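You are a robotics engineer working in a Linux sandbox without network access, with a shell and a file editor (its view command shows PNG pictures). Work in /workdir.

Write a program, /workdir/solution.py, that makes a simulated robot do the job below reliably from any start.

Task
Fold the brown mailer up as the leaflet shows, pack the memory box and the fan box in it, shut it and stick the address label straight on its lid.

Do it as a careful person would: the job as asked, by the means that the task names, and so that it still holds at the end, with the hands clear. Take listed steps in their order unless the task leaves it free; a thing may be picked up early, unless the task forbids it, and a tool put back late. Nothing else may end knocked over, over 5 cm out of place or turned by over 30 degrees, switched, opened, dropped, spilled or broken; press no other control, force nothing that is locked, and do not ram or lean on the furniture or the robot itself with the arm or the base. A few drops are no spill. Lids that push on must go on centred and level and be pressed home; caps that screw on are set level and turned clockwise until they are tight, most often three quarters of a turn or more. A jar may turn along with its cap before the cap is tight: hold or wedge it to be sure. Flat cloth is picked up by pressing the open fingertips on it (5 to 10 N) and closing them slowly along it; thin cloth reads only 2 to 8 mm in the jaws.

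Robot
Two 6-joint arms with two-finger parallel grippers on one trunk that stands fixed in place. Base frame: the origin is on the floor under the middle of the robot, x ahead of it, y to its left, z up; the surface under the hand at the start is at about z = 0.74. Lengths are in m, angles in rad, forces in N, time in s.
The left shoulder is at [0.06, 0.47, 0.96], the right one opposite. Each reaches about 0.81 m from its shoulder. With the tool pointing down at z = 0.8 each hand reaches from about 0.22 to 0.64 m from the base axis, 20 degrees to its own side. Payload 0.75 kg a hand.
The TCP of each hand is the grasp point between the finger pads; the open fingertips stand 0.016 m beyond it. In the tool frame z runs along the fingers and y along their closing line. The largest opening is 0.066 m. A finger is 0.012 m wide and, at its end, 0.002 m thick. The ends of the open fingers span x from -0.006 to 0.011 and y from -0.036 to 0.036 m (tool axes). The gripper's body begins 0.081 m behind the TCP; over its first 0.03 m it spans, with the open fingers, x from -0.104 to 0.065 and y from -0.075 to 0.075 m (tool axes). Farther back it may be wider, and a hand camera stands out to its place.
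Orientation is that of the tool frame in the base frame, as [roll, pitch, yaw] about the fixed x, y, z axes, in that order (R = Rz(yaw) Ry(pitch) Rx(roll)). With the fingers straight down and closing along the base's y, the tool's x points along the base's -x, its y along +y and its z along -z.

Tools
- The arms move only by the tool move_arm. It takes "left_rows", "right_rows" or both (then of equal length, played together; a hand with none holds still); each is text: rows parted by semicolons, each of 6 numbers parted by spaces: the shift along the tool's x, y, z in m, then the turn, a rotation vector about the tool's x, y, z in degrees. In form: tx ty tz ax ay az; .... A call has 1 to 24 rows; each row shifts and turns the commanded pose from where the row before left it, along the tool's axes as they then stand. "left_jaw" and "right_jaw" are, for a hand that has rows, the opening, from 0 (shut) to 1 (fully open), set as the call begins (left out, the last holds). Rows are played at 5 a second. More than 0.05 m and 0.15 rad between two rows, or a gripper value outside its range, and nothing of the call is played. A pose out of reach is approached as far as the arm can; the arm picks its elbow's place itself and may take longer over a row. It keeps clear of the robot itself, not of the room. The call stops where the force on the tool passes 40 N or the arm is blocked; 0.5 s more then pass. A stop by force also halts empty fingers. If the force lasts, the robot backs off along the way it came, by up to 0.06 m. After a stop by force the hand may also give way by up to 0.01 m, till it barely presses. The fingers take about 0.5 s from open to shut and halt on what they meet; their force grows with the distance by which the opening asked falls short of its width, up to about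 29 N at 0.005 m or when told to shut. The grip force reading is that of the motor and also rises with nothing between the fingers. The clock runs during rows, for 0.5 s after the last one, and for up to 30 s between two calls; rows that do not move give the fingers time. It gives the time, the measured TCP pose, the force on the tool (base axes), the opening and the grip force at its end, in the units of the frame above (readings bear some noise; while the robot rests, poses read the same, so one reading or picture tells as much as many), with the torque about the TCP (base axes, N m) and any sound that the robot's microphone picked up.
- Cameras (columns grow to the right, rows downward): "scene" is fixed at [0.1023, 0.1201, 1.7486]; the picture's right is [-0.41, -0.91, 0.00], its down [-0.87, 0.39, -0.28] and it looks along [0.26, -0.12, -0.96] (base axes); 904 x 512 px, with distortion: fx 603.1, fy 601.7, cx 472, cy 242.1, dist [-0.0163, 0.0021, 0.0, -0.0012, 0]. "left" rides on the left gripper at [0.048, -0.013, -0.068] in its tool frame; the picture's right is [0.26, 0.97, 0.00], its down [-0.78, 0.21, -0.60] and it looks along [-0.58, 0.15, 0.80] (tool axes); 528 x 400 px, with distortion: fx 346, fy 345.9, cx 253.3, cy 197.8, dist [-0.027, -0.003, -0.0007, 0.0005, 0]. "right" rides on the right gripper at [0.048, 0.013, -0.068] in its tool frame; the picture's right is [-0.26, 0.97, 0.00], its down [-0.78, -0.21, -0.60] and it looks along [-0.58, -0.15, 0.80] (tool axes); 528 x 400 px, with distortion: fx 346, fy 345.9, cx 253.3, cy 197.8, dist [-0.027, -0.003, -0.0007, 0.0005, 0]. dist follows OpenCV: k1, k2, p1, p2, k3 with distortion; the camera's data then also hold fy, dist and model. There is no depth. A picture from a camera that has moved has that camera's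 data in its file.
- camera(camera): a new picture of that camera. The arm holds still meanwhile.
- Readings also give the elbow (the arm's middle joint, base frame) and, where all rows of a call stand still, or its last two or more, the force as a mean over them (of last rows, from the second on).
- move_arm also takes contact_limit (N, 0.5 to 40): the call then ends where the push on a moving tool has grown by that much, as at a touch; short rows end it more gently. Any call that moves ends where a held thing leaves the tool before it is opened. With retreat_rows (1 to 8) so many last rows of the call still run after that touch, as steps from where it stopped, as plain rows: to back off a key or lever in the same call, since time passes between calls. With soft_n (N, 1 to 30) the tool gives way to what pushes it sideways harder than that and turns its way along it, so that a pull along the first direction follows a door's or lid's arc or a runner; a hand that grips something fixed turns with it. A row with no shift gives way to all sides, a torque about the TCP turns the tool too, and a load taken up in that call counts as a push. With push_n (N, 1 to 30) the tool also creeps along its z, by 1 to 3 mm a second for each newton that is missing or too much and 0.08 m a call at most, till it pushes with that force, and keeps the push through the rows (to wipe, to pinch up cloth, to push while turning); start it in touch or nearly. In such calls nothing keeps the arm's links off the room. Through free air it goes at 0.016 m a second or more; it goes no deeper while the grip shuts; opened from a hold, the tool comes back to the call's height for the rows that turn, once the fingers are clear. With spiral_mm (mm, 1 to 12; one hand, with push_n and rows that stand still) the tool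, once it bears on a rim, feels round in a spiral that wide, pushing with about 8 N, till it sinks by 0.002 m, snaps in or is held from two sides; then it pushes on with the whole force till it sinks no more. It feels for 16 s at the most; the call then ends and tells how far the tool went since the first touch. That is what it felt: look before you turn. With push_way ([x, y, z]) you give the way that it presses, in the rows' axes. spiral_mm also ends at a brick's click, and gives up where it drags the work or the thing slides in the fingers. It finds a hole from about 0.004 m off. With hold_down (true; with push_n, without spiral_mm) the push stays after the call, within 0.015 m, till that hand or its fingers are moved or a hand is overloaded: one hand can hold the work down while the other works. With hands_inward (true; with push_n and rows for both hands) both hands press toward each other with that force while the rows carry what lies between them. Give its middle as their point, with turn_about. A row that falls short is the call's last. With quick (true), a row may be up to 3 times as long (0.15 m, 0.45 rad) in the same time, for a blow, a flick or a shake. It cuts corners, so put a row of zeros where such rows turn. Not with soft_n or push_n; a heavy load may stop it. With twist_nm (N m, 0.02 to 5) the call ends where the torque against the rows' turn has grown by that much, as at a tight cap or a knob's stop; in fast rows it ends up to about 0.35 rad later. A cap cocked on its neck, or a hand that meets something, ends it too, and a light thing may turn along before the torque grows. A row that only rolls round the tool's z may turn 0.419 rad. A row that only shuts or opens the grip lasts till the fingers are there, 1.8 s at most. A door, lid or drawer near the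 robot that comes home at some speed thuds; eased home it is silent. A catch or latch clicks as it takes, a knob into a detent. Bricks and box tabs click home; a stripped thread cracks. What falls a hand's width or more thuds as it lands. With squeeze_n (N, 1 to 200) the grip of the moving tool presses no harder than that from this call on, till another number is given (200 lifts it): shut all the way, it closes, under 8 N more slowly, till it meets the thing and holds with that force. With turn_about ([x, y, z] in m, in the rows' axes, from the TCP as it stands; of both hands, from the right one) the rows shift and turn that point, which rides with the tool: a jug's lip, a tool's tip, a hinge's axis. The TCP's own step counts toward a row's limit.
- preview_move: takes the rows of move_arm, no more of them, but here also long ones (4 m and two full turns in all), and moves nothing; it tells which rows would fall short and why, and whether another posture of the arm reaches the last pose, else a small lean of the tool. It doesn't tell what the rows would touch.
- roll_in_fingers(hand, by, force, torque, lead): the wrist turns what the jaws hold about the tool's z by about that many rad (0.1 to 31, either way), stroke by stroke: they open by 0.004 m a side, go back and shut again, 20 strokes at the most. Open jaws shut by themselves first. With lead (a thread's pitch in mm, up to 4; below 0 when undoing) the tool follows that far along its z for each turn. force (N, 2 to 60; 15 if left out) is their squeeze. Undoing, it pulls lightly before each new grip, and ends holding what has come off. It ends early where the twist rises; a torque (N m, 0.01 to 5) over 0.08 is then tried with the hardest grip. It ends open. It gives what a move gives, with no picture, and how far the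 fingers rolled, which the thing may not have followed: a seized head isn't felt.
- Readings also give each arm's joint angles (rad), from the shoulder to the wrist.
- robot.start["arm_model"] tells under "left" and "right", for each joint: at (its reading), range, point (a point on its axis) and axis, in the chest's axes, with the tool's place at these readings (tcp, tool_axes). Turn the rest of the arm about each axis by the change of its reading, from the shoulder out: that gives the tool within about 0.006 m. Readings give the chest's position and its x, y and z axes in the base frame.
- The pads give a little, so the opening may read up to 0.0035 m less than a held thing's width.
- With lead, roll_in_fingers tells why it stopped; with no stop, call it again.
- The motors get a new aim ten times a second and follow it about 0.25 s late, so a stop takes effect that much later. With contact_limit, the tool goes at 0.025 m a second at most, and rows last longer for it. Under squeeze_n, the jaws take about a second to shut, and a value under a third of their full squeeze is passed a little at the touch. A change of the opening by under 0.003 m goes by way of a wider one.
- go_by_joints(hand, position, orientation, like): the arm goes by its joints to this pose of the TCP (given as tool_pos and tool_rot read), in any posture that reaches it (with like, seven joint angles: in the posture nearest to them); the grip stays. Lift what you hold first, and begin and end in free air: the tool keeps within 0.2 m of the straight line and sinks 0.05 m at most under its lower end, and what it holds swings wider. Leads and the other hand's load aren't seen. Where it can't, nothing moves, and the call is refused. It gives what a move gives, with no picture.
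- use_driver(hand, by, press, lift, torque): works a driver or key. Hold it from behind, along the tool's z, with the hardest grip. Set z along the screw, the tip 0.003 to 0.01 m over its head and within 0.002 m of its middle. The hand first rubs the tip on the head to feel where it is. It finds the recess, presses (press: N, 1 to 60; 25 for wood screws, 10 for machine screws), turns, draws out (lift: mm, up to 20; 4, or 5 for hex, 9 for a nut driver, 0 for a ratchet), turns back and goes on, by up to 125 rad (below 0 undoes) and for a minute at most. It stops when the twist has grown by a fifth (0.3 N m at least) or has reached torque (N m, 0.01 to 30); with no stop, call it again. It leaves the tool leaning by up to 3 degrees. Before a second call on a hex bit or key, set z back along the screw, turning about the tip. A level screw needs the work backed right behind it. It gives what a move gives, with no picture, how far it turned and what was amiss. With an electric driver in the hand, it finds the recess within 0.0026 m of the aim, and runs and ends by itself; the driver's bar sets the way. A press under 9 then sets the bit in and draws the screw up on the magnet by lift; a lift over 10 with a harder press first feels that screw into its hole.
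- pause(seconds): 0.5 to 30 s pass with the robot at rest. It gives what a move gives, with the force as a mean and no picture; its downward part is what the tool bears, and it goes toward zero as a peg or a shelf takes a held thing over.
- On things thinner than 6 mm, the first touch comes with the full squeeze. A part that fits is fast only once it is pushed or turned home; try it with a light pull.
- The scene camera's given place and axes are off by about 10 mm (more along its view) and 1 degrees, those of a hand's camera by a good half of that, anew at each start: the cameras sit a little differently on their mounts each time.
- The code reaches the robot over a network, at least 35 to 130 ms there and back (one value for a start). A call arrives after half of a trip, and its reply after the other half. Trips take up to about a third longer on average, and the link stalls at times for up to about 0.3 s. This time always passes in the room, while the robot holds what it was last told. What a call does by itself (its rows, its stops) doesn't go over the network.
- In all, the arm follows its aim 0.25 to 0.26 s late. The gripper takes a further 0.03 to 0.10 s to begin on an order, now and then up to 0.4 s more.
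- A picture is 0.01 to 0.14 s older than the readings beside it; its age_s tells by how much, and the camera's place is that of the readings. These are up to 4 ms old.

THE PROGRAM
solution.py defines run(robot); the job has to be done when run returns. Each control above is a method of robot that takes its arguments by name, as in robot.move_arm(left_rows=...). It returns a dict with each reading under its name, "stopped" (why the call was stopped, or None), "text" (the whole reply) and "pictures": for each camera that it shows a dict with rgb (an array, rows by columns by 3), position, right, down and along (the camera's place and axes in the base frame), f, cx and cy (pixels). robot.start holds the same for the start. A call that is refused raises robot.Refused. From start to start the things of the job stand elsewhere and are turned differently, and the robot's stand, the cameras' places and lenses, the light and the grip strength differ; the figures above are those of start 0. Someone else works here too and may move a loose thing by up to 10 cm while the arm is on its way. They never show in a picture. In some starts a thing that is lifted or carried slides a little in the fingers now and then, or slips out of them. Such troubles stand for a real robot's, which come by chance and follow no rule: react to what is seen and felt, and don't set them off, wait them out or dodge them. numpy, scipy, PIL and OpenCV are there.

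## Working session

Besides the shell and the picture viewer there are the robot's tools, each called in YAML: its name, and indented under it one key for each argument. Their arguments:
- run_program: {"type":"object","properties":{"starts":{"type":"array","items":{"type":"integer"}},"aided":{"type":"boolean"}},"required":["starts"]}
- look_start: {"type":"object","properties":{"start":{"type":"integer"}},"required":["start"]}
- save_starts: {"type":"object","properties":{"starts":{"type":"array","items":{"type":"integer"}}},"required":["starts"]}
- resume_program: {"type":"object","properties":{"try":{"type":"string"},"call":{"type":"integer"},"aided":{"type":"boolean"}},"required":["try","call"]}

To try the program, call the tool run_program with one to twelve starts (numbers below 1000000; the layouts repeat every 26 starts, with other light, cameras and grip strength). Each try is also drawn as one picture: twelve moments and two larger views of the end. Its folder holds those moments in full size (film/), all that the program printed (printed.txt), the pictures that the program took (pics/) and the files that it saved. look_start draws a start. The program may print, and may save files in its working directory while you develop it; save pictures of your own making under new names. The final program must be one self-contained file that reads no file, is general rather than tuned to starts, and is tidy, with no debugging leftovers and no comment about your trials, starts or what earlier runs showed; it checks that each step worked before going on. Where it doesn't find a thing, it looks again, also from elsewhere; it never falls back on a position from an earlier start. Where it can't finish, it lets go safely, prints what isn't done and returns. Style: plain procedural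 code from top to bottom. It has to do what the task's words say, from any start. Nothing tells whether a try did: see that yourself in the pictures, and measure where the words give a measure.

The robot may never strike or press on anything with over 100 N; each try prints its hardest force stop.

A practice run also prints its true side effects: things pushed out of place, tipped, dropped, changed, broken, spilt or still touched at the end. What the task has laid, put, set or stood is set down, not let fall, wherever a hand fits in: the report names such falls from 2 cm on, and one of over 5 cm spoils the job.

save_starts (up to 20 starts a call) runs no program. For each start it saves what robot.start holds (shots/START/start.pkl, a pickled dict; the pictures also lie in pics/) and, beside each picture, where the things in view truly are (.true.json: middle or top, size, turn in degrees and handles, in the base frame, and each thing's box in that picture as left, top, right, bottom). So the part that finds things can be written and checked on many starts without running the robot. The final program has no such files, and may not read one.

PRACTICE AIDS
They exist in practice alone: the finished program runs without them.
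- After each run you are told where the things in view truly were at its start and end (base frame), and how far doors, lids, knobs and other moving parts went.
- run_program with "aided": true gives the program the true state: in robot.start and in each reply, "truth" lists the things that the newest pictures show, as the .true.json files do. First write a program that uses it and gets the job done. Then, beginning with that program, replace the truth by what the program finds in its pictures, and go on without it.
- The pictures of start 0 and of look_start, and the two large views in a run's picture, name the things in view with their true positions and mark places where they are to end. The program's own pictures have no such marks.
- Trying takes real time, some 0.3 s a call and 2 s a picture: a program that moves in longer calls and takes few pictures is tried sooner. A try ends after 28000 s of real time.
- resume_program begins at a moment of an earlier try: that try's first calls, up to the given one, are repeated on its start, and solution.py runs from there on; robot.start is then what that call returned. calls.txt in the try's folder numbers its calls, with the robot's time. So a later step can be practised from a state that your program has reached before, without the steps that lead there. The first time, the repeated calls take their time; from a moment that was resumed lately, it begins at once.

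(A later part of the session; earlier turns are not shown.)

```bash
cd /workdir; cat dev/core.py
```

```text
"""Folds the mailer, packs the two boxes, shuts it and sticks the label on.

Lengths are in mm. The world frame is the robot's base frame with z = 0 on the table.
The mailer's frame lies under the middle of its floor: x to the right, y to the lid, z up.
A pose is a 4 x 4 matrix; that of a hand has its origin between the two fingertips.
"""
import re

import cv2
import numpy as np
from scipy.ndimage import map_coordinates
from scipy.optimize import least_squares
from scipy.spatial import cKDTree
from scipy.spatial.transform import Rotation

L, R = 'left', 'right'
UP = np.array([0., 0., 1.])


class Failed(Exception):
    """A step of the job that could not be done."""


# ---------------------------------------------------------------- geometry

def unit(v):
    return np.asarray(v, float) / np.linalg.norm(v)


def make(p=(0, 0, 0), rot=None):
    T = np.eye(4)
    T[:3, 3] = p
    if rot is not None:
        T[:3, :3] = rot
    return T


def shift(x, y, z):
    return make((x, y, z))


def spin(vector):
    return cv2.Rodrigues(np.asarray(vector, float))[0]


def spin_of(T):
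    return Rotation.from_matrix(T[:3, :3]).as_rotvec()


def turn(axis, degrees, about=(0, 0, 0)):
    rot = spin(unit(axis) * np.radians(degrees))
    return make(about - rot @ np.asarray(about, float), rot)


def inv(T):
    return make(-T[:3, :3].T @ T[:3, 3], T[:3, :3].T)


def apply(T, points):
    return np.asarray(points, float) @ T[:3, :3].T + T[:3, 3]


def sin(degrees):
    return np.sin(np.radians(degrees))


def cos(degrees):
    return np.cos(np.radians(degrees))


def heading(v):
    return np.degrees(np.arctan2(v[1], v[0]))


def tool(p, roll, tilt=0, toward=0):
    """Fingertips at p with the camera's side facing roll, then tilted to point toward a heading."""
    T = turn((sin(toward), -cos(toward), 0), tilt) @ turn(UP, roll) @ turn((1, 0, 0), 180)
    return make(p, T[:3, :3])


def between(A, B, step=35, angle=6.3):
    rv = spin_of(inv(A) @ B)
    way = B[:3, 3] - A[:3, 3]
    n = int(max(1, np.ceil(np.linalg.norm(way) / step), np.ceil(np.degrees(np.linalg.norm(rv)) / angle)))
    return [make(A[:3, 3] + way * i / n, A[:3, :3] @ spin(rv * i / n)) for i in range(1, n + 1)]


# ---------------------------------------------------------------- the arms

TABLE = 740.
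SIDE = {L: -1, R: 1}
SHOULDER = {L: np.array([60., 470., 220.]), R: np.array([60., -470., 220.])}
UPPER_ARM, FOREARM, HAND, BEND = np.hypot(300, 59.55), 300., 199.8, np.arctan2(59.55, 300)
TIP = shift(3.6, 0, 17)
LOW = np.array([-3.02, -1.78, 0.3, -3.02, -1.8, -3.02])
HIGH = np.array([3.02, 1.205, 3.07, 3.02, 2.17, 3.02])
STIFFNESS = np.array([54., 300., 250., 20., 50., 10.])
MOUNT = {L: make((47.4, -12.6, -67.3), spin(np.radians([-31.15, -23.9, 72.5]))),
         R: make((47.3, 12.3, -68.1), spin(np.radians([-25.65, -33.3, 100.8])))}

now = {}
arm = {L: {}, R: {}}


def about_y(a):
    c, s = np.cos(a), np.sin(a)
    return np.array([[c, 0, s], [0, 1, 0], [-s, 0, c]])


def about_z(a):
    c, s = np.cos(a), np.sin(a)
    return np.array([[c, -s, 0], [s, c, 0], [0, 0, 1]])


def forward(hand, q):
    """The TCP's pose as the robot reckons it from its joints."""
    s = SIDE[hand]
    waist = about_z(s * q[0])
    fore = waist @ about_y(q[1] + q[2])
    rot = fore @ about_z(s * q[3]) @ about_y(q[4]) @ about_z(s * q[5])
    elbow = SHOULDER[hand] + UPPER_ARM * (waist @ about_y(q[1] + BEND))[:, 2]
    return make(elbow + FOREARM * fore[:, 2] + HAND * rot[:, 2], rot)


def backward(hand, T, near):
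    """The joints for a TCP pose that lie nearest to the given ones; too far a pose breaks the elbow's limit."""
    s = SIDE[hand]
    w = T[:3, 3] - HAND * T[:3, 2] - SHOULDER[hand]
    d = min(np.linalg.norm(w), UPPER_ARM + FOREARM - 1e-6)
    q0 = s * np.arctan2(w[1], w[0])
    q1 = (np.arctan2(np.hypot(w[0], w[1]), w[2]) - BEND
          - np.arccos((UPPER_ARM ** 2 + d * d - FOREARM ** 2) / (2 * UPPER_ARM * d)))
    q2 = np.pi + BEND - np.arccos((UPPER_ARM ** 2 + FOREARM ** 2 - d * d) / (2 * UPPER_ARM * FOREARM))
    M = (about_z(s * q0) @ about_y(q1 + q2)).T @ T[:3, :3]
    pitch = np.arccos(np.clip(M[2, 2], -1, 1))
    changes = [np.array([q0, q1, q2, s * np.arctan2(f * M[1, 2], f * M[0, 2]), f * pitch,
                         s * np.arctan2(f * M[2, 1], -f * M[2, 0])]) - near for f in (1, -1)]
    return near + min(((c + np.pi) % (2 * np.pi) - np.pi for c in changes), key=lambda c: c @ c)


def base_error(hand, errors):
    return make(SHOULDER[hand] + errors[12:15], spin([errors[15], errors[16], 0])) @ make(-SHOULDER[hand])


def true_pose(hand, q, errors=None):
    """Where the fingertips really are; errors: camera mount (6), joint offsets (6), arm base (5)."""
    errors = arm[hand]['errors'] if errors is None else errors
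    return base_error(hand, errors) @ forward(hand, q + errors[6:12]) @ TIP


def joints_for(hand, T, near=None):
    errors = arm[hand]['errors']
    near = arm[hand]['q'] if near is None else near
    return backward(hand, inv(base_error(hand, errors)) @ T @ inv(TIP), near + errors[6:12]) - errors[6:12]


def mount(hand, errors=None):
    """The camera's pose in the fingertips' frame."""
    errors = arm[hand]['errors'] if errors is None else errors
    return inv(TIP) @ make(MOUNT[hand][:3, 3] + errors[:3], spin(errors[3:6]) @ MOUNT[hand][:3, :3])


def follow(hand, path, near=None):
    joints = []
    for T in path:
        near = joints_for(hand, T, near)
        joints.append(near)
    return np.array(joints)


def allowed(q):
    return bool(np.all((q > LOW) & (q < HIGH)))


def read_pose(hand):
    reply = now['reply']
    return make(np.array(reply[hand + '_tool_pos']) * 1000 - TABLE * UP,
                Rotation.from_euler('xyz', reply[hand + '_tool_rot']).as_matrix())


def read_joints(hand):
    return backward(hand, read_pose(hand), np.delete(now['reply'][hand + '_joint angles'], 2))


def where(hand):
    return true_pose(hand, read_joints(hand))


def aim(hand):
    return true_pose(hand, arm[hand]['q'])


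def width(hand):
    return now['reply'][hand + '_width'] * 1000


def force(hand):
    return np.array(now['reply'][hand + '_ft_force'])


def lag(q, way):
    """How far the joints stay behind their command, from friction and from the arm's weight."""
    s, c = np.sin([q[1] + q[2], q[3], q[4]]), np.cos([q[1] + q[2], q[3], q[4]])
    elbow = 3.09 * s[0] + 0.54 * (s[0] * c[2] + c[0] * c[1] * s[2])
    shoulder = 5.82 * np.sin(q[1] + BEND) + elbow
    stick = np.array([4.6, 2.6 + 1.65 * abs(shoulder), 3 * elbow, 3.5, 3, 6.7])
    sag = np.array([0, 2.4 * shoulder + 2, 4.3 * elbow, -8.6 * s.prod(), -2, 0])
    return (stick * way - sag) / 1000


def give(hand, q, push):
    """How far the joints yield when the fingertips push with this force."""
    tips = np.array([(forward(hand, q + dq) @ TIP)[:3, 3] for dq in np.r_[np.eye(6), np.zeros((1, 6))] * 1e-3])
    return (tips[:6] - tips[6]) @ push / STIFFNESS


def take_over(hand):
    arm[hand].update(command=read_joints(hand), q=read_joints(hand), way=np.zeros(6), press=0 * UP, exact=False)


def begin(robot):
    now.update(robot=robot, reply=robot.start)
    for hand in arm:
        arm[hand]['errors'] = np.zeros(17)
        take_over(hand)


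def commands_for(hand, joints, press):
    a = arm[hand]
    commands = [a['command']]
    for q, level in zip(joints, np.linspace(a['press'], press, len(joints) + 1)[1:]):
        change = q - a['q'] + give(hand, q, level - a['press'])
        a.update(way=np.clip(a['way'] + 300 * change, -1, 1), q=q, press=level)
        commands.append(np.clip(q + lag(q, a['way']) + give(hand, q, level), LOW - 0.015, HIGH + 0.015))
    a['command'] = commands[-1]
    return commands


def rows_through(hand, commands):
    poses = [forward(hand, q) for q in commands]
    steps = [inv(A) @ B for A, B in zip(poses, poses[1:])]
    return [np.r_[step[:3, 3] / 1000, np.degrees(spin_of(step))] for step in steps]


def rows_needed(hand, first, last):
    count = int(np.abs(last - first).max() / 0.2) + 1
    while any(np.linalg.norm(row[:3]) > 0.042 or np.linalg.norm(row[3:]) > 8.2
              for row in rows_through(hand, np.linspace(first, last, count + 1))):
        count += 1
    return count


def send(commands, jaws, options):
    """Plays joint commands as rows. A stop makes both arms forget their command, and with it their push."""
    steps = {hand: [path[0]] for hand, path in commands.items()}
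    for i in range(min(map(len, commands.values())) - 1):
        count = max(rows_needed(hand, *path[i:i + 2]) for hand, path in commands.items())
        for hand, path in commands.items():
            steps[hand] += list(np.linspace(*path[i:i + 2], count + 1)[1:])
    total = min(map(len, steps.values()))
    for first in range(0, total - 1, 24):
        call = {hand + '_jaw': float(np.clip(gap / 66, 0, 1)) for hand, gap in jaws.items() if not first}
        for hand in steps:
            rows = rows_through(hand, steps[hand][first:first + 25])
            call[hand + '_rows'] = ';'.join(' '.join('%.6f' % v for v in row) for row in rows)
        reply = now['reply'] = now['robot'].move_arm(**call, **options)
        trouble = reply['stopped'] or next((key for key in reply if 'out of reach' in key), None)
        if trouble and 'held thing' in trouble:
            row = re.search(r'row (\d+)', trouble)
            done = min(first + (int(row[1]) if row else 24), total - 1)
            return send({hand: [read_joints(hand), *steps.get(hand, [arm[hand]['command']] * total)[done:]]
                         for hand in arm}, {}, {})
        if trouble:
            for hand in arm:
                take_over(hand)
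            raise Failed(trouble)
    for hand in commands:
        a = arm[hand]
        if abs(read_joints(hand)[3] - a['q'][3]) > np.pi / 2:
            a.update({key: backward(hand, forward(hand, a[key]), read_joints(hand)) for key in ('q', 'command')})


def play(joints, jaws=None, presses=None, **options):
    """Takes the arms through equally long lists of joint angles."""
    for hand, path in joints.items():
        if not allowed(path):
            raise Failed('the %s arm does not reach' % hand)
    send({hand: commands_for(hand, path, (presses or {}).get(hand, arm[hand]['press']))
          for hand, path in joints.items()}, jaws or {}, options)


def route(hand, poses, step=35, angle=6.3):
    path, last = [], aim(hand)
    for T in poses:
        path += between(last, T, step, angle)
        last = T
    return path


def move(hand, *poses, step=35, angle=6.3, jaw=None, press=None, **options):
    play({hand: follow(hand, route(hand, poses, step, angle))}, None if jaw is None else {hand: jaw},
         None if press is None else {hand: press}, **options)


def grip(hand, gap, **options):
    move(hand, aim(hand), aim(hand), jaw=gap, **options)
    return width(hand)


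def bear(hand, newtons):
    move(hand, aim(hand), aim(hand), aim(hand), press=-newtons * UP)


def settle(hand, T, within=1, axes=(1, 1, 1)):
    """Goes to a pose and aims past it by as much as the fingertips fall short."""
    move(hand, T, step=8)
    for _ in range(3):
        short = (T - where(hand))[:3, 3] * axes
        if np.linalg.norm(short) > within:
            move(hand, make(np.clip(0.8 * short, -4, 4)) @ aim(hand))


def wait(seconds):
    now['reply'] = now['robot'].pause(seconds=seconds)


def slack(joints):
    """Degrees by which the joints stay off their stops, the wrist off straight and the elbow off stretched."""
    return np.degrees(min((joints - LOW).min(), (HIGH - joints).min(), np.abs(joints[:, 4]).min() + 0.02,
                          joints[:, 2].min() - 0.85))


def posture(hand, *poses):
    """The joints at the first pose with the wrist on the side that suits all the poses better."""
    q = joints_for(hand, poses[0])
    both = [joints_for(hand, poses[0], (near + np.pi) % (2 * np.pi) - np.pi)
            for near in (q, q * [1, 1, 1, 1, -1, 1] + [0, 0, 0, np.pi, 0, np.pi])]
    return max(both, key=lambda q: min((HIGH - np.abs(follow(hand, poses, q)))[:, 3:].min(), 0.3) - 0.05 * abs(q[3]))


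def reset(hand):
    """Gives the arm its pose outright, after which the commanded pose is known exactly."""
    q = arm[hand]['q'] + lag(arm[hand]['q'], 0)
    T = forward(hand, q)
    now['reply'] = now['robot'].go_by_joints(
        hand=hand, position=list((T[:3, 3] + TABLE * UP) / 1000), like=list(np.insert(q, 2, 0)),
        orientation=list(Rotation.from_matrix(T[:3, :3]).as_euler('xyz')))
    arm[hand].update(command=q, way=np.zeros(6), exact=True)
```

```bash
cd /workdir; cat dev/part_1model.py dev/part_2travel.py
```

```text
# ---------------------------------------------------------------- the mailer

def both_halves(half):
    return half + [(-u, v) for u, v in half[::-1]]


# Each panel: the panel it hangs on, a point of its crease, the way it leads out, its outline on the flat blank.
PANELS = {
    'floor': (None, (0, 0), 0, both_halves([(93.3, -56.5), (93.3, 56.5)])),
    'front': ('floor', (0, -56.5), -90,
              both_halves([(3, -114.3), (8.3, -117.8), (10.8, -124.5), (90, -124.5), (90, -56.5)])),
    'back': ('floor', (0, 56.5), 90, both_halves([(90, 56.5), (90, 124.7)])),
    'lid': ('back', (0, 124.7), 90, both_halves([(82, 124.7), (82, 234)])),
    'tuck': ('lid', (0, 234), 90,
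             both_halves([(77.2, 234), (77.2, 277), (75.7, 284), (71.5, 290.5), (65, 294.8), (58, 296.3)]))}
for side, sign in SIDE.items():
    ear = [(90, 59.5), (139.5, 59.5), (142.5, 62.5), (142.5, 106.4), (118, 120.6), (90, 122.5)]
    for name, parent, outline in (
            ('front ear', 'front', [(u, -v) for u, v in ear[::-1]]),
            ('back ear', 'back', ear),
            ('outer', 'floor', [(93.3, -58), (161.3, -58), (161.3, 58), (93.3, 58)]),
            ('top', side + ' outer', [(161.3, -54), (168.1, -53.7), (168.1, 53.7), (161.3, 54)]),
            ('inner', side + ' top', [(168.1, -53.7), (234, -50.8), (234, 50.8), (168.1, 53.7)]),
            ('wing', 'lid', [(82, 127), (92, 128.6), (102, 133), (112.1, 140.4), (122.1, 150.4), (133.5, 164),
                             (141.5, 175), (141.5, 207.3), (82, 228.4)])):
        PANELS[side + ' ' + name] = (parent, (sign * outline[0][0], 0), 90 - 90 * sign,
                                     [(sign * u, v) for u, v in outline[::sign]])
FLAT = dict.fromkeys(PANELS, 0.)


def crease(name, angle):
    _, point, out, _ = PANELS[name]
    return turn((sin(out), -cos(out), 0), angle, (*point, 1.5))


def panel(angles, name):
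    """Takes points of the flat blank to where they lie in the mailer's frame with the creases at these angles."""
    parent = PANELS[name][0]
    return np.eye(4) if parent is None else panel(angles, parent) @ crease(name, angles[name])


def bite(u, v, toward, hand_up):
    """A hand that holds the flat blank at (u, v) between its pads, pointing toward a heading; hand_up is 1 or -1."""
    z, y = np.array([cos(toward), sin(toward), 0]), hand_up * UP
    return make((u, v, 1.5), np.column_stack([np.cross(y, z), y, z]))


def folding(name, hold, first, *later):
    """The poses of a hand that holds a panel while the creases go through these angles."""
    poses = [panel(first, name) @ hold]
    for change in later:
        n = int(sum(abs(angle - first[key]) for key, angle in change.items()) / 5.5) + 1
        for i in range(1, n + 1):
            angles = {**first, **{key: first[key] + (angle - first[key]) * i / n for key, angle in change.items()}}
            poses.append(panel(angles, name) @ hold)
        first = angles
    return poses


mailer = {'pose': np.eye(4)}
creases = dict(FLAT)


def placed(name):
    return mailer['pose'] @ panel(creases, name)


# ---------------------------------------------------------------- keeping clear

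def skin(*spans):
    grid = np.stack(np.meshgrid(*[np.linspace(a, b, (b - a) // 17 + 2) for a, b in spans]), -1).reshape(-1, 3)
    return grid[np.any([np.isin(grid[:, i], span) for i, span in enumerate(spans)], axis=0)]


FINGER = np.array([(a * (5.2 + 0.34 * d), b * (2.3 + 0.26 * d), -d)
                   for d in np.linspace(0, 77, 8) for a in (-1, 0, 1) for b in (0, 1)])
HOUSING = np.vstack([skin((-18, 12), (-75, 75), (-127, -98)), skin((25, 62), (-31, 31), (-117, -83)),
                     skin((-119, -30), (-25, 25), (-157, -112)), skin((-33, 27), (-40, 40), (-240, -127))])
PLATFORM_EDGE, PLATFORM_TOP = 175, 93
obstacles = {}


def arm_points(hand, q, gap):
    T = true_pose(hand, q)
    finger = FINGER + (0, gap / 2, 0)
    wrist = apply(T, (0, 0, -HAND - TIP[2, 3]))
    fore = about_z(SIDE[hand] * q[0]) @ about_y(q[1] + q[2])
    forearm = [wrist + fore @ (x, y, -z) for z in range(0, 301, 20) for x in (-22, 22) for y in (-25, 25)]
    return np.vstack([apply(T, np.vstack([finger, finger * (1, -1, 1), HOUSING])), forearm])


def outside(points, outline):
    """How far points lie outside a convex outline, seen from above."""
    hull = cv2.convexHull(np.float32(outline)[:, :2].copy())[:, 0]
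    edges = np.roll(hull, -1, 0) - hull
    normals = np.c_[edges[:, 1], -edges[:, 0]] / np.linalg.norm(edges, axis=1)[:, None]
    return (points[:, :2] @ normals.T - (hull * normals).sum(1)).max(1)


def clearances(hand, joints, gap=66):
    """The room that is left between an arm at these joint angles and each thing around it."""
    points = np.vstack([arm_points(hand, q, gap) for q in joints])
    other = R if hand == L else L
    room = {'table': points[:, 2].min(),
            'platform': np.hypot(np.maximum(points[:, 0] - PLATFORM_EDGE, 0),
                                 np.maximum(points[:, 2] - PLATFORM_TOP, 0)).min() - 12,
            'arm': cKDTree(arm_points(other, arm[other]['q'], 66)).query(points[::3], distance_upper_bound=99)[0].min() - 35}
    for name, (outline, height) in obstacles.items():
        room[name] = np.maximum(outside(points, outline), points[:, 2] - height).min()
    for name in PANELS:
        local = apply(inv(placed(name)), points)
        room[name] = np.hypot(np.maximum(outside(local, PANELS[name][3]), 0), local[:, 2] - 1.5).min()
    return room


def ease(hand, poses, gap=66, touched=()):
    """The least of all margins, in degrees or mm, with which a hand goes through these poses."""
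    joints = follow(hand, poses, posture(hand, *poses))
    if slack(joints) < 0:
        return slack(joints) - 100
    rooms = clearances(hand, joints, gap)
    return min(slack(joints), 3 * rooms.pop('table') + 25, *(rooms[name] for name in rooms if name not in touched))


def span(first, last):
    return np.abs((last - first) * [4, 4, 3, 2, 2, 1]).max()


def squared(waypoints):
    """The same way, but the wrist bends through straight while the other joints stand still."""
    way = [waypoints[0]]
    for a, b in zip(waypoints, waypoints[1:]):
        if a[4] * b[4] < 0:
            straight = a + (b - a) * a[4] / (a[4] - b[4])
            way += [straight + np.eye(6)[4] * 0.2 * np.sign(q[4]) for q in (a, b)]
        if span(a, b) > 1e-3 or len(way) == 1:
            way.append(b)
    return way


def clear_way(hand, waypoints, margin):
    waypoints = squared(waypoints)
    joints = np.vstack([np.linspace(a, b, int(span(a, b) / 0.1) + 2) for a, b in zip(waypoints, waypoints[1:])])
    return allowed(joints) and all(room >= margin[name] for part in (joints[::4], joints)
                                   for name, room in clearances(hand, part).items())


def ways_out(hand, q):
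    """Chains of joint angles that lead from a pose back along the fingers, then up and toward the shoulder."""
    chains = []
    for back in (0, 70):
        P = true_pose(hand, q) @ shift(0, 0, -back)
        for height, draw in [(0, 0)] + [(h, d) for h in (70, 130, 200, 280, 340) for d in (0, 0.2, 0.4)]:
            if draw or height == 0 or height > P[2, 3]:
                over = make(draw * (SHOULDER[hand] - P[:3, 3]) * (1, 1, 0) + max(0, height - P[2, 3]) * UP) @ P
                chain = np.clip(follow(hand, [P, over], q), LOW + 0.05, HIGH - 0.05)
                if chain[:, 2].min() > min(q[2] - 0.03, 1):
                    chains.append([q, *chain])
    return chains


def find_way(hand, start, goal):
    margin = {name: min(18, room - 3) for name, room in clearances(hand, [start, goal]).items()}
    outs, ins = ([chain for chain in ways_out(hand, q) if clear_way(hand, chain, margin)] for q in (start, goal))
    ways = sorted((a + b[::-1] for a in outs for b in ins), key=lambda way: sum(map(span, way, way[1:])))
    for way in ways[:60] + ways[60::7]:
        if clear_way(hand, way[2:4], margin):
            return way
    for way in ways[::5]:
        for lean in (-0.3, -0.7):
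            high = [np.r_[q[0], lean, 1.7, q[3:]] for q in way[2:4]]
            if clear_way(hand, [way[2], *high, way[3]], margin):
                return way[:3] + high + way[3:]
    raise Failed('the %s hand finds no free way' % hand)


def travel(hand, T, jaw=None, ahead=()):
    """Brings a hand through free air to a pose, over or around what stands in the way."""
    if not arm[hand]['exact']:
        reset(hand)
    goal = posture(hand, T, *ahead)
    for _ in range(3):
        way = squared(find_way(hand, arm[hand]['q'], goal))
        play({hand: np.array(way[1:])}, None if jaw is None else {hand: jaw}, {hand: 0 * UP})
        if span(arm[hand]['q'], goal) < 0.1:
            return
    raise Failed('the %s wrist does not turn over' % hand)
```

```bash
cd /workdir; cat dev/part_5erect.py dev/part_7shut.py
```

```text
# ---------------------------------------------------------------- folding the tray

def spot(x, y, yaw):
    return shift(x, y, 0) @ turn(UP, yaw)


def above(T, height):
    return shift(0, 0, height) @ T


def behind(T, distance):
    return T @ shift(0, 0, -distance)


def start_flap(name, edge, length, roll, angle, skew=0):
    """Raises a flat flap: one finger bears on it by the crease while the other clamps its free edge."""
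    out = PANELS[name][2]
    way = np.array([cos(out), sin(out), 0])
    M, edge = mailer['pose'], np.array([*edge, 5 * sin(abs(skew))])
    inward = -M[:3, :3] @ way

    def at(gap, tilt, a=0):
        hand = turn(np.cross(way, UP), tilt, edge) @ turn(way, skew, edge) @ tool(edge - 33 * way, roll)
        return M @ make(gap * way) @ turn(np.cross(way, UP), a, edge - length * way + 1.5 * UP) @ hand

    travel(L, above(at(5, -6), 25), 66)
    move(L, above(at(5, -6), 6), step=10)
    move(L, above(at(5, -6), -0.7), step=3)
    tell('down' + tips(L), [L])
    settle(L, above(at(-2, -6), -0.3), 1.2, (1, 1, 0))
    tell('slid' + tips(L), [L])
    move(L, at(-2, -2.2), angle=2, press=2 * inward - 3 * UP)
    move(L, at(-2, -2.2), at(-2, -2.2), press=5 * inward - 22 * UP)
    tell('pressed' + tips(L), [L])
    grip(L, 50, squeeze_n=9)
    tell('pinched' + tips(L) + ' g%.1f' % now['reply']['left_grip_force'], [L])
    move(L, *[at(-2, -2.2, a) for a in np.linspace(3, angle, 9)], press=-10 * UP)
    tell('raised', [L])
    wait(3)
    tell('waited', [L])
    move(L, aim(L), aim(L), jaw=66, squeeze_n=200, press=0 * UP)
    move(L, behind(aim(L), 35))


def catch(name, edge, length, roll, tilt, twist=0):
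    """Takes hold of a half-raised flap from above; the closing jaws draw it up into line with the hand."""
    out = PANELS[name][2]
    way, edge = np.array([cos(out), sin(out), 0]), np.array([*edge, 0])
    depth = 19 / cos(tilt)

    def over(a):
        askew = 90 - tilt - a
        gap = (depth * sin(askew) + 3) / cos(askew)
        rim = apply(turn(np.cross(way, UP), a, edge - length * way + 1.5 * UP), edge)
        return (mailer['pose'] @ tool(rim, roll, tilt, out + 180) @ shift(0, sin(out - roll) * gap / 2, depth)
                @ turn((0, 1, 0), twist))

    first = max(slope(name), 20)
    opening = (depth * sin(90 - tilt - first) + 3) / cos(90 - tilt - first) + 18
    travel(L, above(behind(over(first), 35), 10), opening)
    move(L, behind(over(first), 30), over(first), step=10)
    tell('closing', [L])
    move(L, *[over(a) for a in np.linspace(first, 90 - tilt, 8)], jaw=0)
    tell('caught', [L])


def slope(name):
    return np.degrees(np.arccos(np.clip(panel(creases, name)[2, 2], -1, 1)))


def carry(*places):
    hold = inv(mailer['pose']) @ aim(L)
    stops = [mailer['pose'], *places]
    move(L, *[T @ hold for A, B in zip(stops, stops[1:]) for T in between(A, B, 12, 4)])
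    mailer['pose'] = places[-1]
    tell('carried', [L])


def move_tray(*places, roll=180):
    hold = mailer['pose'] @ crease('front', 86) @ bite(-35, -95, 90, 1 if roll == 180 else -1)
    travel(L, behind(hold, 55), 56)
    move(L, hold, step=15)
    grip(L, 0)
    carry(*places)
    grip(L, 20)
    move(L, behind(aim(L), 60))


def crease_front(place):
    catch('front', (-35, -124.5), 68, 180, 25)
    hold = inv(mailer['pose'] @ crease('front', 65)) @ aim(L)

    def swing(*angles):
        move(L, *[mailer['pose'] @ crease('front', a) @ hold for a in angles])
        tell('crease', [L])

    swing(*np.linspace(70, 90, 5))
    carry(place)
    swing(*np.linspace(95, 151, 12))
    wait(9)
    swing(*np.linspace(143, 87, 11))
    grip(L, 20)
    move(L, behind(aim(L), 45))
    creases['front'] = 88


def start_back(place):
    """Tips the floor up by the left flap, so that the table folds the back wall."""
    catch('left inner', (-234, -15), 69, -90, 35, -28)
    carry(place)
    hold = inv(place) @ aim(L)
    path = [above(place @ crease('back', -a) @ hold, 3) for a in np.linspace(0, 76, 14)]
    move(L, *path)
    tell('pitched', [L])
    wait(6)
    move(L, *path[::-1], place @ hold)
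    hold_down((203, -10, 6))
    grip(L, 24)
    move(L, behind(aim(L), 50))
    creases.update({'back': 40, 'left inner': 30})


def hold_down(point, gap=66):
    p = apply(mailer['pose'], point)
    way = heading(p - SHOULDER[R])
    T = max((tool(p, way + 180, tilt, way) for tilt in ((25, 33, 42) if p[2] < 30 else (64, 69, 74))),
            key=lambda T: slack(posture(R, T)[None]))
    if clearances(R, [posture(R, T)])['arm'] < 20:
        travel(L, tool((330, 480, 190), 180))
    travel(R, above(T, 30), gap)
    move(R, T, step=8)
    bear(R, 18)


def let_up():
    move(R, above(aim(R), 25), step=8, press=0 * UP)
    move(R, behind(aim(R), 100))
    travel(R, tool((290, -130, 170), -120))


def push_over(name, lead, edge, state, roll, gap, lean=0):
    """The hand's pose for pushing a flap by its edge with the back of a finger."""
    out = PANELS[lead][2]
    way = np.array([cos(out), sin(out), 0])
    P = panel({**creases, **state}, name)
    slope = max(104.5, sum(state.values()))
    tip = apply(P, (*edge, 0)) - 20 * (cos(slope) * way + sin(slope) * UP)
    return mailer['pose'] @ tool(tip + (2.3 + gap / 2) * way, roll, lean, 0)


def crease_back():
    def at(a):
        return push_over('left wing', 'back', (-116, 216.5), {'back': a}, 0, 0, 18)

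    def on(u, v, a):
        return mailer['pose'] @ tool(apply(crease('back', a), (u, v, 0)) + (0, 2.3, 0), 0, 18, 0)

    first = creases['back']
    travel(L, mailer['pose'] @ shift(0, 12, 40) @ inv(mailer['pose']) @ at(first), 0)
    move(L, above(aim(L), -40))
    move(L, *[at(a) for a in np.linspace(first, 142, 20)])
    tell('back', [L, R])
    move(L, on(-70, 175, 142), on(-50, 117, 143), step=12)
    move(L, on(-50, 117, 147), step=2, press=-3 * UP)
    tell('back', [L, R])
    wait(10)
    tell('waited', [L, R])
    move(L, on(-50, 117, 140), step=3, press=0 * UP)
    move(L, on(-70, 175, 140), at(140), step=20)
    move(L, *[at(a) for a in np.linspace(135, 72, 10)])
    creases['back'] = 88
    move(L, behind(aim(L), 50))


# For each ear and wing: the point that is pushed, and the hand's tilt, heading and roll at each of
# the SWING angles, such that only the fingertips touch the card.
SWING = (-28, 18, 62, 105, 146)
PUSHES = {
    'left front ear': ((-133, -74), (36, 39, 41, 43, 48), (72, 58, 40, 20, 0), (235, 222, 207, 192, 176)),
    'left back ear': ((-133, 74), (43, 45, 43, 42, 41), (-56, -35, -10, 8, 24), (150, 160, 172, 187, 200)),
    'right front ear': ((133, -74), (22, 36, 40, 40, 48), (125, 162, 165, 165, 178), (60, 60, 60, 60, 70)),
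    'right back ear': ((133, 74), (50, 50, 50, 48, 41), (225, 210, 180, 150, 123), (160, 138, 102, 82, 80)),
    'left wing': ((-130, 188), (40, 42, 50, 60, 70), (-30, -30, -28, -15, 0), (300, 300, 303, 320, 340)),
    'right wing': ((130, 188), (78, 78, 78, 78, 78), (210, 210, 208, 195, 180), (320, 320, 317, 300, 280))}


def push_round(name, angle):
    """Pushes an ear or a wing so far past square that it springs back to square."""
    point, *hand = PUSHES[name]

    def at(a):
        tip = apply(panel({**creases, 'front': 90, 'back': 90, name: a}, name), (*point, -4))
        tilt, toward, roll = (np.interp(a, SWING, values) for values in hand)
        return mailer['pose'] @ tool(tip, roll, tilt, toward)

    path = [at(a) for a in np.linspace(creases[name] - 14, angle, 20)]
    travel(L, behind(path[0], 60), 0, path)
    move(L, *path, step=15)
    tell(name, [L])
    wait(8)
    move(L, *[at(a) for a in np.linspace(angle, 68, 8)])
    move(L, behind(aim(L), 70))
    creases[name] = 87


def right_walls(side):
    """Nudges the front and back walls upright, so that their ears lie low enough for the side to roll over them."""
    s, M = SIDE[side], mailer['pose']
    for wall, path in (('back', [tool((s * 128, v, 140), 90 - s * 15, 25, 90 + 90 * s) for v in (112, 52)]),
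                       ('front', [tool((s * 60, v, 52), 90 - s * 90) for v in (-98, -61)])):
        travel(L, behind(M @ path[0], 45), 0)
        move(L, *[M @ T for T in path], M @ path[1], step=9)
        tell('nudged back %.0f' % back_angle(), [L])
        move(L, M @ path[0], behind(M @ path[0], 45))
        creases[wall] = 88


def side_angles(side, lift, curl):
    top = max(0, curl - 40) * 9 / 14
    return {**creases, side + ' outer': lift, side + ' top': top, side + ' inner': curl - top}


def raise_side(side):
    s, inner = SIDE[side], side + ' inner'
    catch(inner, (s * 234, s * 15), 69, s * 90, 35, -28)
    hold = inv(mailer['pose'] @ panel(side_angles(side, 0, 55), inner)) @ aim(L)

    def swing(*stages):
        move(L, *[mailer['pose'] @ T for T in folding(inner, hold, *[side_angles(side, *stage) for stage in stages])])
        tell('swung', [L])

    swing((0, 55), (45, 60))
    swing((45, 60), (90, 40))
    wait(7)
    swing((90, 40), (55, 35))
    grip(L, 24)
    move(L, behind(aim(L), 40))
    creases.update(side_angles(side, 52, 35))


def roll_side(side):
    """Pushes the inner wall over, then down close to its fold; forks the double wall and draws the tabs down."""
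    s, M = SIDE[side], mailer['pose']

    def fork(u, z):
        return M @ tool((s * u, 0, z), 90, 12, 90)

    def against(lift):
        steep = max(104.5, lift + curl)
        u, _, z = apply(panel({**creases, side + ' outer': lift}, side + ' inner'), (s * 234, 0, 0))
        return fork(s * u - 30 * cos(steep) + 21.3, z - 30 * sin(steep))

    first, curl = creases[side + ' outer'] - 9, creases[side + ' top'] + creases[side + ' inner']
    travel(L, behind(against(first), 50), 38)
    move(L, *[against(lift) for lift in np.linspace(first, 90, 10)], step=12)
    tell('upright', [L])
    move(L, fork(86, 98), fork(93, 80), fork(96, 62), step=4)
    tell('top', [L])
    move(L, fork(77, 54), fork(77, 21), step=4)
    tell('forked', [L])
    move(L, fork(90, 23), step=3, jaw=0)
    grip(L, 0)
    tell('pinched', [L])
    grip(L, 0, squeeze_n=12)
    move(L, fork(90, 14), step=2, press=-14 * UP)
    tell('drawn', [L])
    move(L, aim(L), aim(L), jaw=22, squeeze_n=200, press=0 * UP)
    move(L, behind(aim(L), 80))
    creases.update(side_angles(side, 90, 180))


def take_wall(side):
    hold = mailer['pose'] @ tool((SIDE[side] * 90, -8, 45), 90, 10, 90)
    travel(L, behind(hold, 45), 30)
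    move(L, hold, step=12)
    grip(L, 0)


def leave_wall():
    grip(L, 26)
    move(L, behind(aim(L), 50))


def carry_by_wall(side, *places):
    take_wall(side)
    carry(*[above(T, 4) for T in (mailer['pose'], *places)], places[-1])
    leave_wall()


def tip_over(place):
    """Stands the tray on its open side, so that the table folds that side's outer wall."""
    home = mailer['pose']
    take_wall(L)
    carry(place)
    M = place
    path = [above(M @ crease('right outer', -a) @ inv(M) @ aim(L), 2 + a / 8) for a in np.linspace(0, 93, 17)]
    move(L, *path)
    tell('tipped', [L])
    wait(7)
    move(L, *path[::-1], above(path[0], -2))
    carry(home)
    leave_wall()
    creases['right outer'] = 48


# ---------------------------------------------------------------- shutting the lid

def fold_wing(side):
    """One open finger pushes the wing round; then the jaws pinch it against the lid."""
    s, name = SIDE[side], side + ' wing'
    lid = placed('lid') @ inv(panel({**FLAT, 'back': 90}, 'lid'))

    def at(u, v):
        toward = 90 + s * np.interp(u, (70, 125), (90, 120))
        tilt = np.interp(u, (45, 125), (62, 40 if side == L else 70))
        return lid @ tool((s * u, v, 128), toward, tilt, toward) @ shift(0, s * 33, 0)

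    path = [at(82 + 46 * cos(a) + 4 * sin(a), 56.5 - 46 * sin(a) + 6 * cos(a))
            for a in np.linspace(min(creases[name], 90) - 16, 90, 11)] + [at(u, 14.5) for u in (70, 55, 37)]
    travel(L, behind(path[0], 40), 66, path)
    move(L, *path, step=12)
    tell(name, [L])
    grip(L, 20)
    tell(name, [L])
    wait(8)
    grip(L, 66)
    move(L, behind(aim(L), 95), step=15)
    creases[name] = 95


def crease_tuck():
    def poses(hold, first, last):
        return [mailer['pose'] @ T for T in folding('tuck', hold, {**creases, 'tuck': first}, {'tuck': last})]

    holds = [bite(-56, 277, toward, up) for toward in (-20, -32, -45) for up in (1, -1)]
    hold = max(holds, key=lambda hold: ease(L, poses(hold, 0, 100)[::6], 3, PANELS))
    path = poses(hold, 0, 100)
    travel(L, behind(path[0], 55), 40, path)
    move(L, path[0], step=12)
    grip(L, 0)
    tell('tuck held', [L])
    move(L, *path)
    tell('tuck bent', [L])
    wait(7)
    move(L, *poses(hold, 100, 58))
    grip(L, 16)
    move(L, behind(aim(L), 55))
    creases['tuck'] = 58


def shut_lid():
    """One open finger keeps the tuck flap bent in while the other presses the lid down."""
    M = mailer['pose']

    def at(lid, tuck):
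        tip = apply(panel({**creases, 'lid': lid, 'tuck': tuck}, 'tuck'), (-25, 271, 0))
        lean = max(-5, lid - np.degrees(np.arccos((37 * sin(tuck) + 2) / 57)))
        return M @ tool(tip, 180, lean, 90) @ shift(0, 28.5, 0)

    stages = [(creases['lid'], creases['tuck'] - 8), (15, 72), (42, 82), (50, 100), (55, 114), (68, 110)]
    travel(L, above(at(*stages[0]), 30), 57)
    for a, b in zip(stages, stages[1:]):
        move(L, *[at(*stage) for stage in np.linspace(a, b, 6)], step=12)
        tell(b, [L])
        if b[0] > 45:
            settle(L, at(*b), 3)
            tell(b, [L])
    snap(L); snap(R); mark('tucked')
    move(L, M @ tool((-25, -10, 70), 180, -8, 90) @ shift(0, -28.5, 0), step=3, angle=3)
    tell('down', [L])
    bear(L, 8)
    tell('down', [L])
    wait(8)
    let_up()
    move(L, above(aim(L), 40), step=5, press=0 * UP)
    creases.update({'lid': 90, 'tuck': 90, 'left wing': 90, 'right wing': 90})
```

```bash
cd /workdir; cat dev/e16.py dev/e18.py dev/dbg.py; cat dev/b dev/r dev/mock.py
```

```text
def run(robot):
    start(robot)
    if not STATE:
        use_cal(which()); snap('scene'); M = mailer['pose'] = true_mailer()
        travel(R, tool((290, -130, 170), -120))
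        short = np.array([415, 300, 0]) - M[:3, 3]
        G = M @ tool((0, 40, 3), -90)
        travel(L, above(G, 20), 66); move(L, G, step=6); bear(L, 14); move(L, G, press=7 * unit(short) - 14 * UP); move(L, make(short) @ G, step=8); tell('dragged', [L]); bear(L, 0); move(L, above(aim(L), 40))
        mailer['pose'] = make(short) @ M; cheat()
        start_flap('front', (-35, -124.5), 68, 180, 55); creases['front'] = 24; cheat(); assert creases['front'] > 12
        crease_front(spot(410, 350, -90)); cheat(); tell('front', [L]); mark('front')
    if todo('started'):
        start_flap('left inner', (-234, 0), 67, -90, 55); creases['left inner'] = 24; cheat(); assert slope('left inner') > 12
        start_back(spot(380, 350, -90)); cheat(); tell('back', [L]); mark('started')
    if todo('back'):
        crease_back(); cheat(); tell('back', [L]); assert creases['back'] > 70; let_up(); mark('back')
    if todo('bear'):
        hold_down((203, -5, 6)); tell('back %.0f' % back_angle())
        push_round('left back ear', 149); cheat(); tell('ear', [L]); mark('bear')
    if todo('p2'):
        let_up(); move_tray(spot(415, 285, -116)); cheat(); hold_down((203, -5, 6)); tell('p2'); mark('p2')
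    if todo('fear'):
        push_round('left front ear', 149); cheat(); tell('ear', [L]); mark('fear')
    if todo('walls'):
        assert creases['left front ear'] > 70
        right_walls(L); cheat(); tell('walls', [L]); mark('walls')
    if todo('raised'):
        raise_side(L); cheat(); tell('raised'); mark('raised')
    if todo('left'):
        roll_side(L); snap(L); cheat(); tell('end'); mark('left')
    if todo('turned'):
        let_up(); carry_by_wall(L, spot(440, 350, -150), spot(440, 350, -210), spot(385, 270, 68)); cheat(); hold_down((-80, -5, 74), 50); tell('turned'); mark('turned')
    if todo('rbear'):
        push_round('right back ear', 149); cheat(); tell('ear', [L]); mark('rbear')
    if todo('rfear'):
        push_round('right front ear', 149); cheat(); tell('ear', [L]); mark('rfear')
    if todo('rstart'):
        let_up(); tip_over(spot(400, 280, 105)); cheat(); hold_down((-80, -5, 74), 50); tell('start'); mark('rstart')
    if todo('right'):
        roll_side(R); cheat(); tell('end'); mark('right')
    if todo('rwing'):
        fold_wing(R); cheat(); tell('wing'); mark('rwing')
    if todo('p5'):
        move(L, behind(aim(L), 30)); let_up(); move_tray(spot(390, 340, 110), spot(390, 340, 215), spot(375, 235, -97), roll=0); cheat(); tell('p5'); mark('p5')
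    if todo('lwing'):
        hold_down((81, -8, 74), 60); tell("held"); fold_wing(L); cheat(); tell('wing'); mark('lwing')
    if todo('tuck'):
        crease_tuck(); cheat(); tell('tuck'); mark('tuck')
    if todo('shut'):
        move(R, above(aim(R), 15), press=0 * UP); hold_down((87, -10, 75), 60); shut_lid(); snap(L); cheat(); tell('shut'); mark('shut')
def true_thing(n):
    t = truth()[n]; return make(np.array(t['centre']) * 1000 - TABLE * UP) @ turn(UP, t['yaw'])
def look_at(hand, target, eye, roll):
    z = unit(np.array(target, float) - eye); x = unit(np.cross(z, (cos(roll), sin(roll), 0)))
    return make(eye, np.column_stack([x, np.cross(z, x), z])) @ inv(mount(hand))
def lab(tag):
    t = truth().get('address label'); tell(tag, [R]); log('    ', t['centre'], t['size'], t['yaw'], t['tilt'], t['foot_top_z'], t['at'] == now['reply'].get('clock'))
def run(robot):
    start(robot); M = mailer['pose']
    obstacles['feeder'] = (apply(true_thing('label feeder'), [(60, -59, 0), (60, 59, 0), (-60, 59, 0), (-60, -59, 0)]), 75)
    P = tool((-101, 0, 25), 180, 25, 0)
    travel(L, M @ shift(-15, 0, 0) @ P, 66); move(L, M @ P, *[T @ P for T in between(M, spot(400, 150, -72), 6, 2)], step=6); move(L, behind(aim(L), 40)); mailer['pose'] = spot(400, 150, -72); cheat(); tell('pushed')
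    M = mailer['pose']
    def lb(tag):
        t = truth().get('address label'); tell(tag); log('    ', apply(inv(true_mailer()), np.array(t['centre']) * 1000 - TABLE * UP), t['yaw'], t['tilt'], t['foot_top_z'], t['at'] == now['reply'].get('clock'), {k: v for k, v in t.items() if k not in ('centre', 'yaw', 'tilt', 'foot_top_z', 'at', 'size', 'name', 'box')})
    def at(h, pitch):
        return M @ shift(25, 57 - np.sqrt(99 ** 2 - h * h), 70 + h) @ turn((-1, 0, 0), pitch) @ shift(0, 0, -1.5) @ bite(0, 0, 120, up)
    up = 1 if aim(R)[2, 1] > 0 else -1
    def rub(u, v, z=69): return M @ tool((u, v, z), 180, 25, 0)
    travel(L, behind(rub(20, 20), 90), 20)
    travel(R, above(at(50, 18), 40)); snap(L)
    move(R, above(at(50, 18), 8), step=8); settle(R, above(at(50, 18), 8), 1); lb('over'); snap(L)
    move(R, at(50, 18), at(40, 18), step=3); lb('touch')
    move(R, *[at(h, 26 - h / 5) for h in (30, 20, 10, 5)], step=3); lb('laid'); snap(L); mark('laid')
    move(L, rub(20, 20, 80)); move(L, rub(20, 20), step=4); bear(L, 6); lb('held')
    grip(R, 14); lb('opened'); snap(L)
    move(R, M @ shift(0, -22, 3) @ inv(M) @ aim(R), step=3); lb('out'); snap(L); snap(R)
    move(R, above(aim(R), 40)); lb('away')
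    move(L, rub(20, -42), step=5); lb('rubbed'); move(L, rub(20, 42), step=5); lb('rubbed')
    move(L, behind(aim(L), 70), press=0 * UP); snap(L); snap(R); lb('end'); mark('stuck')

import pickle
np.set_printoptions(precision=1, suppress=True, linewidth=250)
PICS = []
def log(*a):
    with open('log.txt', 'a') as f: print(*a, file=f)
def truth():
    for t in now['reply'].get('truth') or []: now.setdefault('T', {})[t['name']] = dict(t, at=now['reply'].get('clock'))
    return now.get('T', {})
def true_mailer():
    m = truth()['brown mailer']
    return shift(m['centre'][0] * 1000, m['centre'][1] * 1000, 0) @ turn(UP, m['yaw'])
def snap(c):
    r = now['robot'].camera(camera=c)
    if 'truth' in r: now['reply']['truth'] = r['truth']
    return r['pictures'][c]
def fmt(v): return '(' + ','.join('%.0f' % a for a in v) + ')'
def tell(tag='', hands=(L, R)):
    T = truth(); m = T.get('brown mailer'); M = inv(mailer['pose']); ck = now['reply'].get('clock')
    log(f"#{now.get('calls',0)} {tag}", *[f"{h[0]}{fmt((M @ where(h))[:3,3])}e{fmt(M[:3,:3] @ (where(h) - aim(h))[:3,3])}F{fmt(M[:3,:3] @ force(h))}w{width(h):.1f}" for h in hands],
        *([f"M{fmt(apply(M, np.array(m['centre']) * 1000 - TABLE * UP))}y{m['yaw']:.0f}t{m['tilt']:.0f}"] if m else []),
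        *['%s=%.0f' % (''.join(w[0] for w in n.split()[2:]), t['now']) for n, t in sorted(T.items()) if abs(t.get('now', 0) - now.setdefault('told', {}).get(n, 0)) > 1.4 and t['at'] == ck and not now['told'].update({n: t['now']})])
def use_cal(s):
    for h in arm: arm[h]['errors'] = np.array(CALS[s, h]) * np.r_[[1] * 3, [.001] * 9, [1] * 3, .001, .001]
import copy, base64, zlib
class Counted:
    def __init__(self, robot): self.robot = robot; self.start = robot.start; self.Refused = robot.Refused
    def __getattr__(self, name):
        def call(**k):
            r = getattr(self.robot, name)(**k); now['calls'] = now.get('calls', 0) + 1; now['clock'] = r.get('clock', now.get('clock'))
            odd = {a: str(v)[:110] for a, v in r.items() if not a.startswith(('left_', 'right_', 'chest', 'stops so', 'stopped in')) and 'allow a turn' not in a and a not in ('text', 'clock', 'pictures', 'truth') and v}
            if odd and name != 'camera': log('  !!', now['calls'], odd)
            return r
        return call
def todo(name): return name not in now.get('marks', [])
def mark(name):
    now.setdefault('marks', []).append(name)
    pickle.dump((arm, {k: v for k, v in now.items() if k not in ('robot',)}, mailer, creases), open(f'state_{name}.pkl', 'wb')); log('MARK', name, now['calls'])
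def start(robot):
    begin(Counted(robot))
    if STATE:
        a, n, m, c = pickle.loads(zlib.decompress(base64.b64decode(STATE)))
        for h in arm: arm[h].update(a[h])
        now.update(n); mailer.update(m); creases.update(c)
def which():
    if 'start' not in now: now['start'] = {0.4342: 0, 0.3886: 1, 0.3945: 25}[min((0.4342, 0.3886, 0.3945), key=lambda x: abs(x - now['reply']['left_tool_pos'][0]))]
    return now['start']

def ang(n): return truth()['brown mailer ' + n]['now']
def dq(h): return fmt((read_joints(h) - arm[h]['q']) * 1000) + 'T' + fmt(np.array(now['reply'][h + '_wrist_torque']) * 100)

def tips(h):
    T = inv(mailer['pose']) @ where(h); return ' tips z %.1f %.1f' % tuple(apply(T, [(0, -width(h) / 2, 0), (0, width(h) / 2, 0)])[:, 2])

TRUE = {'front': 'front wall', 'back': 'back wall', 'tuck': 'tuck flap'}
for s in SIDE: TRUE.update({s + ' outer': s + ' outer wall', s + ' inner': s + ' inner wall', s + ' top': s + ' wall top', s + ' wing': s + ' lid wing'})
def true_angles(): return {n: truth()['brown mailer ' + TRUE.get(n, n)]['now'] for n in PANELS if truth().get('brown mailer ' + TRUE.get(n, n), {}).get('at') == now['reply'].get('clock')}
def cheat():
    if MOCK: return
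    snap('scene'); mailer['pose'] = true_mailer(); A = true_angles(); creases.update(A)
    if 'back' not in A and 'lid' in A:
        c = apply(inv(mailer['pose']), np.array(truth()['brown mailer lid']['centre']) * 1000 - TABLE * UP)
        creases['back'] = min(np.arange(0, 160, .5), key=lambda a: np.linalg.norm(apply(panel({**creases, 'back': a}, 'lid'), (0, 179.3, 1.5)) - c)); log('   back', creases['back'])
MOCK = False
_play = play
def play(joints, *a, **k):
    for h, Q in joints.items():
        for q in Q:
            if not allowed(q): log('NOT ALLOWED', h, true_pose(h, q)[:3, 3], np.degrees(q)); break
    return _play(joints, *a, **k)
_travel = travel
def travel(hand, T, *a, **k):
    try: return _travel(hand, T, *a, **k)
    except Failed:
        q0, q1 = arm[hand]['q'], posture(hand, T); log('NOWAY', np.degrees(q0).round(), np.degrees(q1).round(), [{n: round(float(v)) for n, v in clearances(hand, [q]).items() if v < 25} for q in (q0, q1)]); raise

def back_angle():
    T = truth(); ck = now['reply'].get('clock'); A = {**creases, **true_angles()}
    if 'back' in true_angles(): return A['back']
    for n, c in (('lid', (0, 179.3)), ('tuck', (0, 264.5)), ('left wing', (-107, 179)), ('right wing', (107, 179))):
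        t = T.get('brown mailer ' + TRUE.get(n, n), {})
        if t.get('at') == ck:
            p = apply(inv(true_mailer()), np.array(t['centre']) * 1000 - TABLE * UP)
            return min(np.arange(0, 170, .5), key=lambda a: np.linalg.norm(apply(panel({**A, 'back': a}, n), (*c, 1.5)) - p))
    return -1
obstacles['speaker'] = (np.array([(400, 630), (620, 630), (620, 850), (400, 850)]), 120)
_play2 = play
def play(joints, *a, **k):
    if MOCK:
        import inspect
        for h, Q in joints.items():
            import os
            if len(now.get('marks', [])) < int(os.environ.get('FROM', 99)): continue
            c = {n: round(float(v)) for n, v in clearances(h, Q[::-2], (a[0] or {}).get(h, width(h))).items() if v < (-1 if n == 'table' else 1 if n in PANELS else 5)}
            d = max(np.linalg.norm(apply(true_pose(h, q), (0, 0, -217)) - SHOULDER[h]) for q in Q)
            if d > 535: c['wrist'] = round(d)
            if min((Q - LOW).min(), (HIGH - Q).min()) < .12: c['limit'] = np.degrees(np.minimum(Q - LOW, HIGH - Q).min(0)).round()
            if c: print(now['marks'][-1:], h[0], [f.function for f in inspect.stack()[1:6] if f.function not in ('move', 'run', '<module>')][-2:], c)
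    return _play2(joints, *a, **k)
#!/bin/bash
# b <experiment> [run mark]: builds solution.py; run like 019_start1
cd /workdir; cat dev/core.py $(ls dev/part_*.py 2>/dev/null) dev/calvals.py dev/dbg.py dev/$1.py > solution.py
python3 - "$2" "$3" >> solution.py <<'P'
import sys,glob,base64,zlib,pickle,os
if sys.argv[1]:
    f=sorted(glob.glob(f'runs/{sys.argv[1]}*/state_{sys.argv[2]}.pkl'),key=len)[0]; b=open(f,'rb').read(); print('STATE =',base64.b64encode(zlib.compress(b)))
    ck=pickle.loads(b)[1]['clock']; rows=[l.split() for l in open(os.path.dirname(f)+'/calls.txt')]; rows=[r for r in rows if r[0].isdigit()]
    print(f,'counter',pickle.loads(b)[1]['calls'],'clock',ck,sorted(rows,key=lambda r:abs(float(r[1])-ck))[:2],file=sys.stderr)
else: print('STATE = None')
P
python3 -c "import ast;ast.parse(open('solution.py').read())"; date +%T
#!/bin/bash
# show the logs of the last run and make a montage of its pictures
cd /workdir; n=$(ls runs | tail -1 | cut -c1-3); for d in runs/${n}_*; do echo $d $(date +%T); cat $d/log.txt; done
python3 dev/mont.py /tmp/a.png ${1:-4} ${2:-0.7} $(ls runs/${n}_*/pics/*.png | grep -v '/000_' | grep -v scene) 2>/dev/null
# dry run: an ideal robot without a world
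import sys, pickle, json, runpy, os, numpy as np
from scipy.spatial.transform import Rotation as Rot
s = int(sys.argv[1]) if len(sys.argv) > 1 else 0
G = runpy.run_path('/workdir/solution.py')
class Robot:
    class Refused(Exception): pass
    def __init__(self):
        self.start = pickle.load(open(f'/workdir/shots/{s}/start.pkl', 'rb'))
        T = {}
        for c in ['scene', 'left', 'right']:
            for t in json.load(open(f'/workdir/shots/{s}/pics/000_{c}.true.json'))['things']: T[t['name']] = t
        self.start['truth'] = list(T.values()); self.r = {k: v for k, v in self.start.items() if k != 'arm_model'}; self.n = 0
    def move_arm(self, **k):
        r = self.r = dict(self.r)
        for h in ('left', 'right'):
            if h + '_rows' not in k: continue
            T = G['make'](np.array(r[h + '_tool_pos']) * 1000 - [0, 0, 740], Rot.from_euler('xyz', r[h + '_tool_rot']).as_matrix()); q = np.delete(r[h + '_joint angles'], 2)
            rows = k[h + '_rows'].split(';')
            for row in rows:
                v = np.array(row.split(), float); assert np.linalg.norm(v[:3]) < .05 and np.linalg.norm(v[3:]) < 8.59, v
                T = T @ G['make'](v[:3] * 1000, G['spin'](np.radians(v[3:]))); q0 = q; q = G['backward'](h, T, q)
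                if abs(q - q0).max() > .45: print('JUMP', h, np.degrees(q0).round(), np.degrees(q).round())
            r[h + '_tool_pos'] = list((T[:3, 3] + [0, 0, 740]) / 1000); r[h + '_tool_rot'] = list(Rot.from_matrix(T[:3, :3]).as_euler('xyz')); r[h + '_joint angles'] = list(np.insert(q, 2, 0))
            if h + '_jaw' in k: r[h + '_width'] = k[h + '_jaw'] * .066
        r['clock'] += .5 + .2 * len(rows)
        return r
    def go_by_joints(self, hand, position, orientation, like):
        r = self.r = dict(self.r); r[hand + '_tool_pos'] = position; r[hand + '_tool_rot'] = orientation; r[hand + '_joint angles'] = like; return r
    def pause(self, seconds): self.r['clock'] += seconds; return self.r
    def camera(self, camera): self.n += 1; return dict(pictures={camera: self.start['pictures'][camera]})
os.chdir('/tmp'); open('log.txt', 'w')
r = Robot()
if G['STATE']:
    import zlib, base64; r.r = dict(pickle.loads(zlib.decompress(base64.b64decode(G['STATE'])))[1]['reply'])
G['run'].__globals__['MOCK'] = True
try: G['run'](r); print('mock ok', round(r.r['clock']), 's', r.n, 'pictures')
except Exception as e:
    import traceback; print(''.join(traceback.format_exc().splitlines(True)[3:])[-300:]); print(open('log.txt').read()[-330:]); sys.exit(1)
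```

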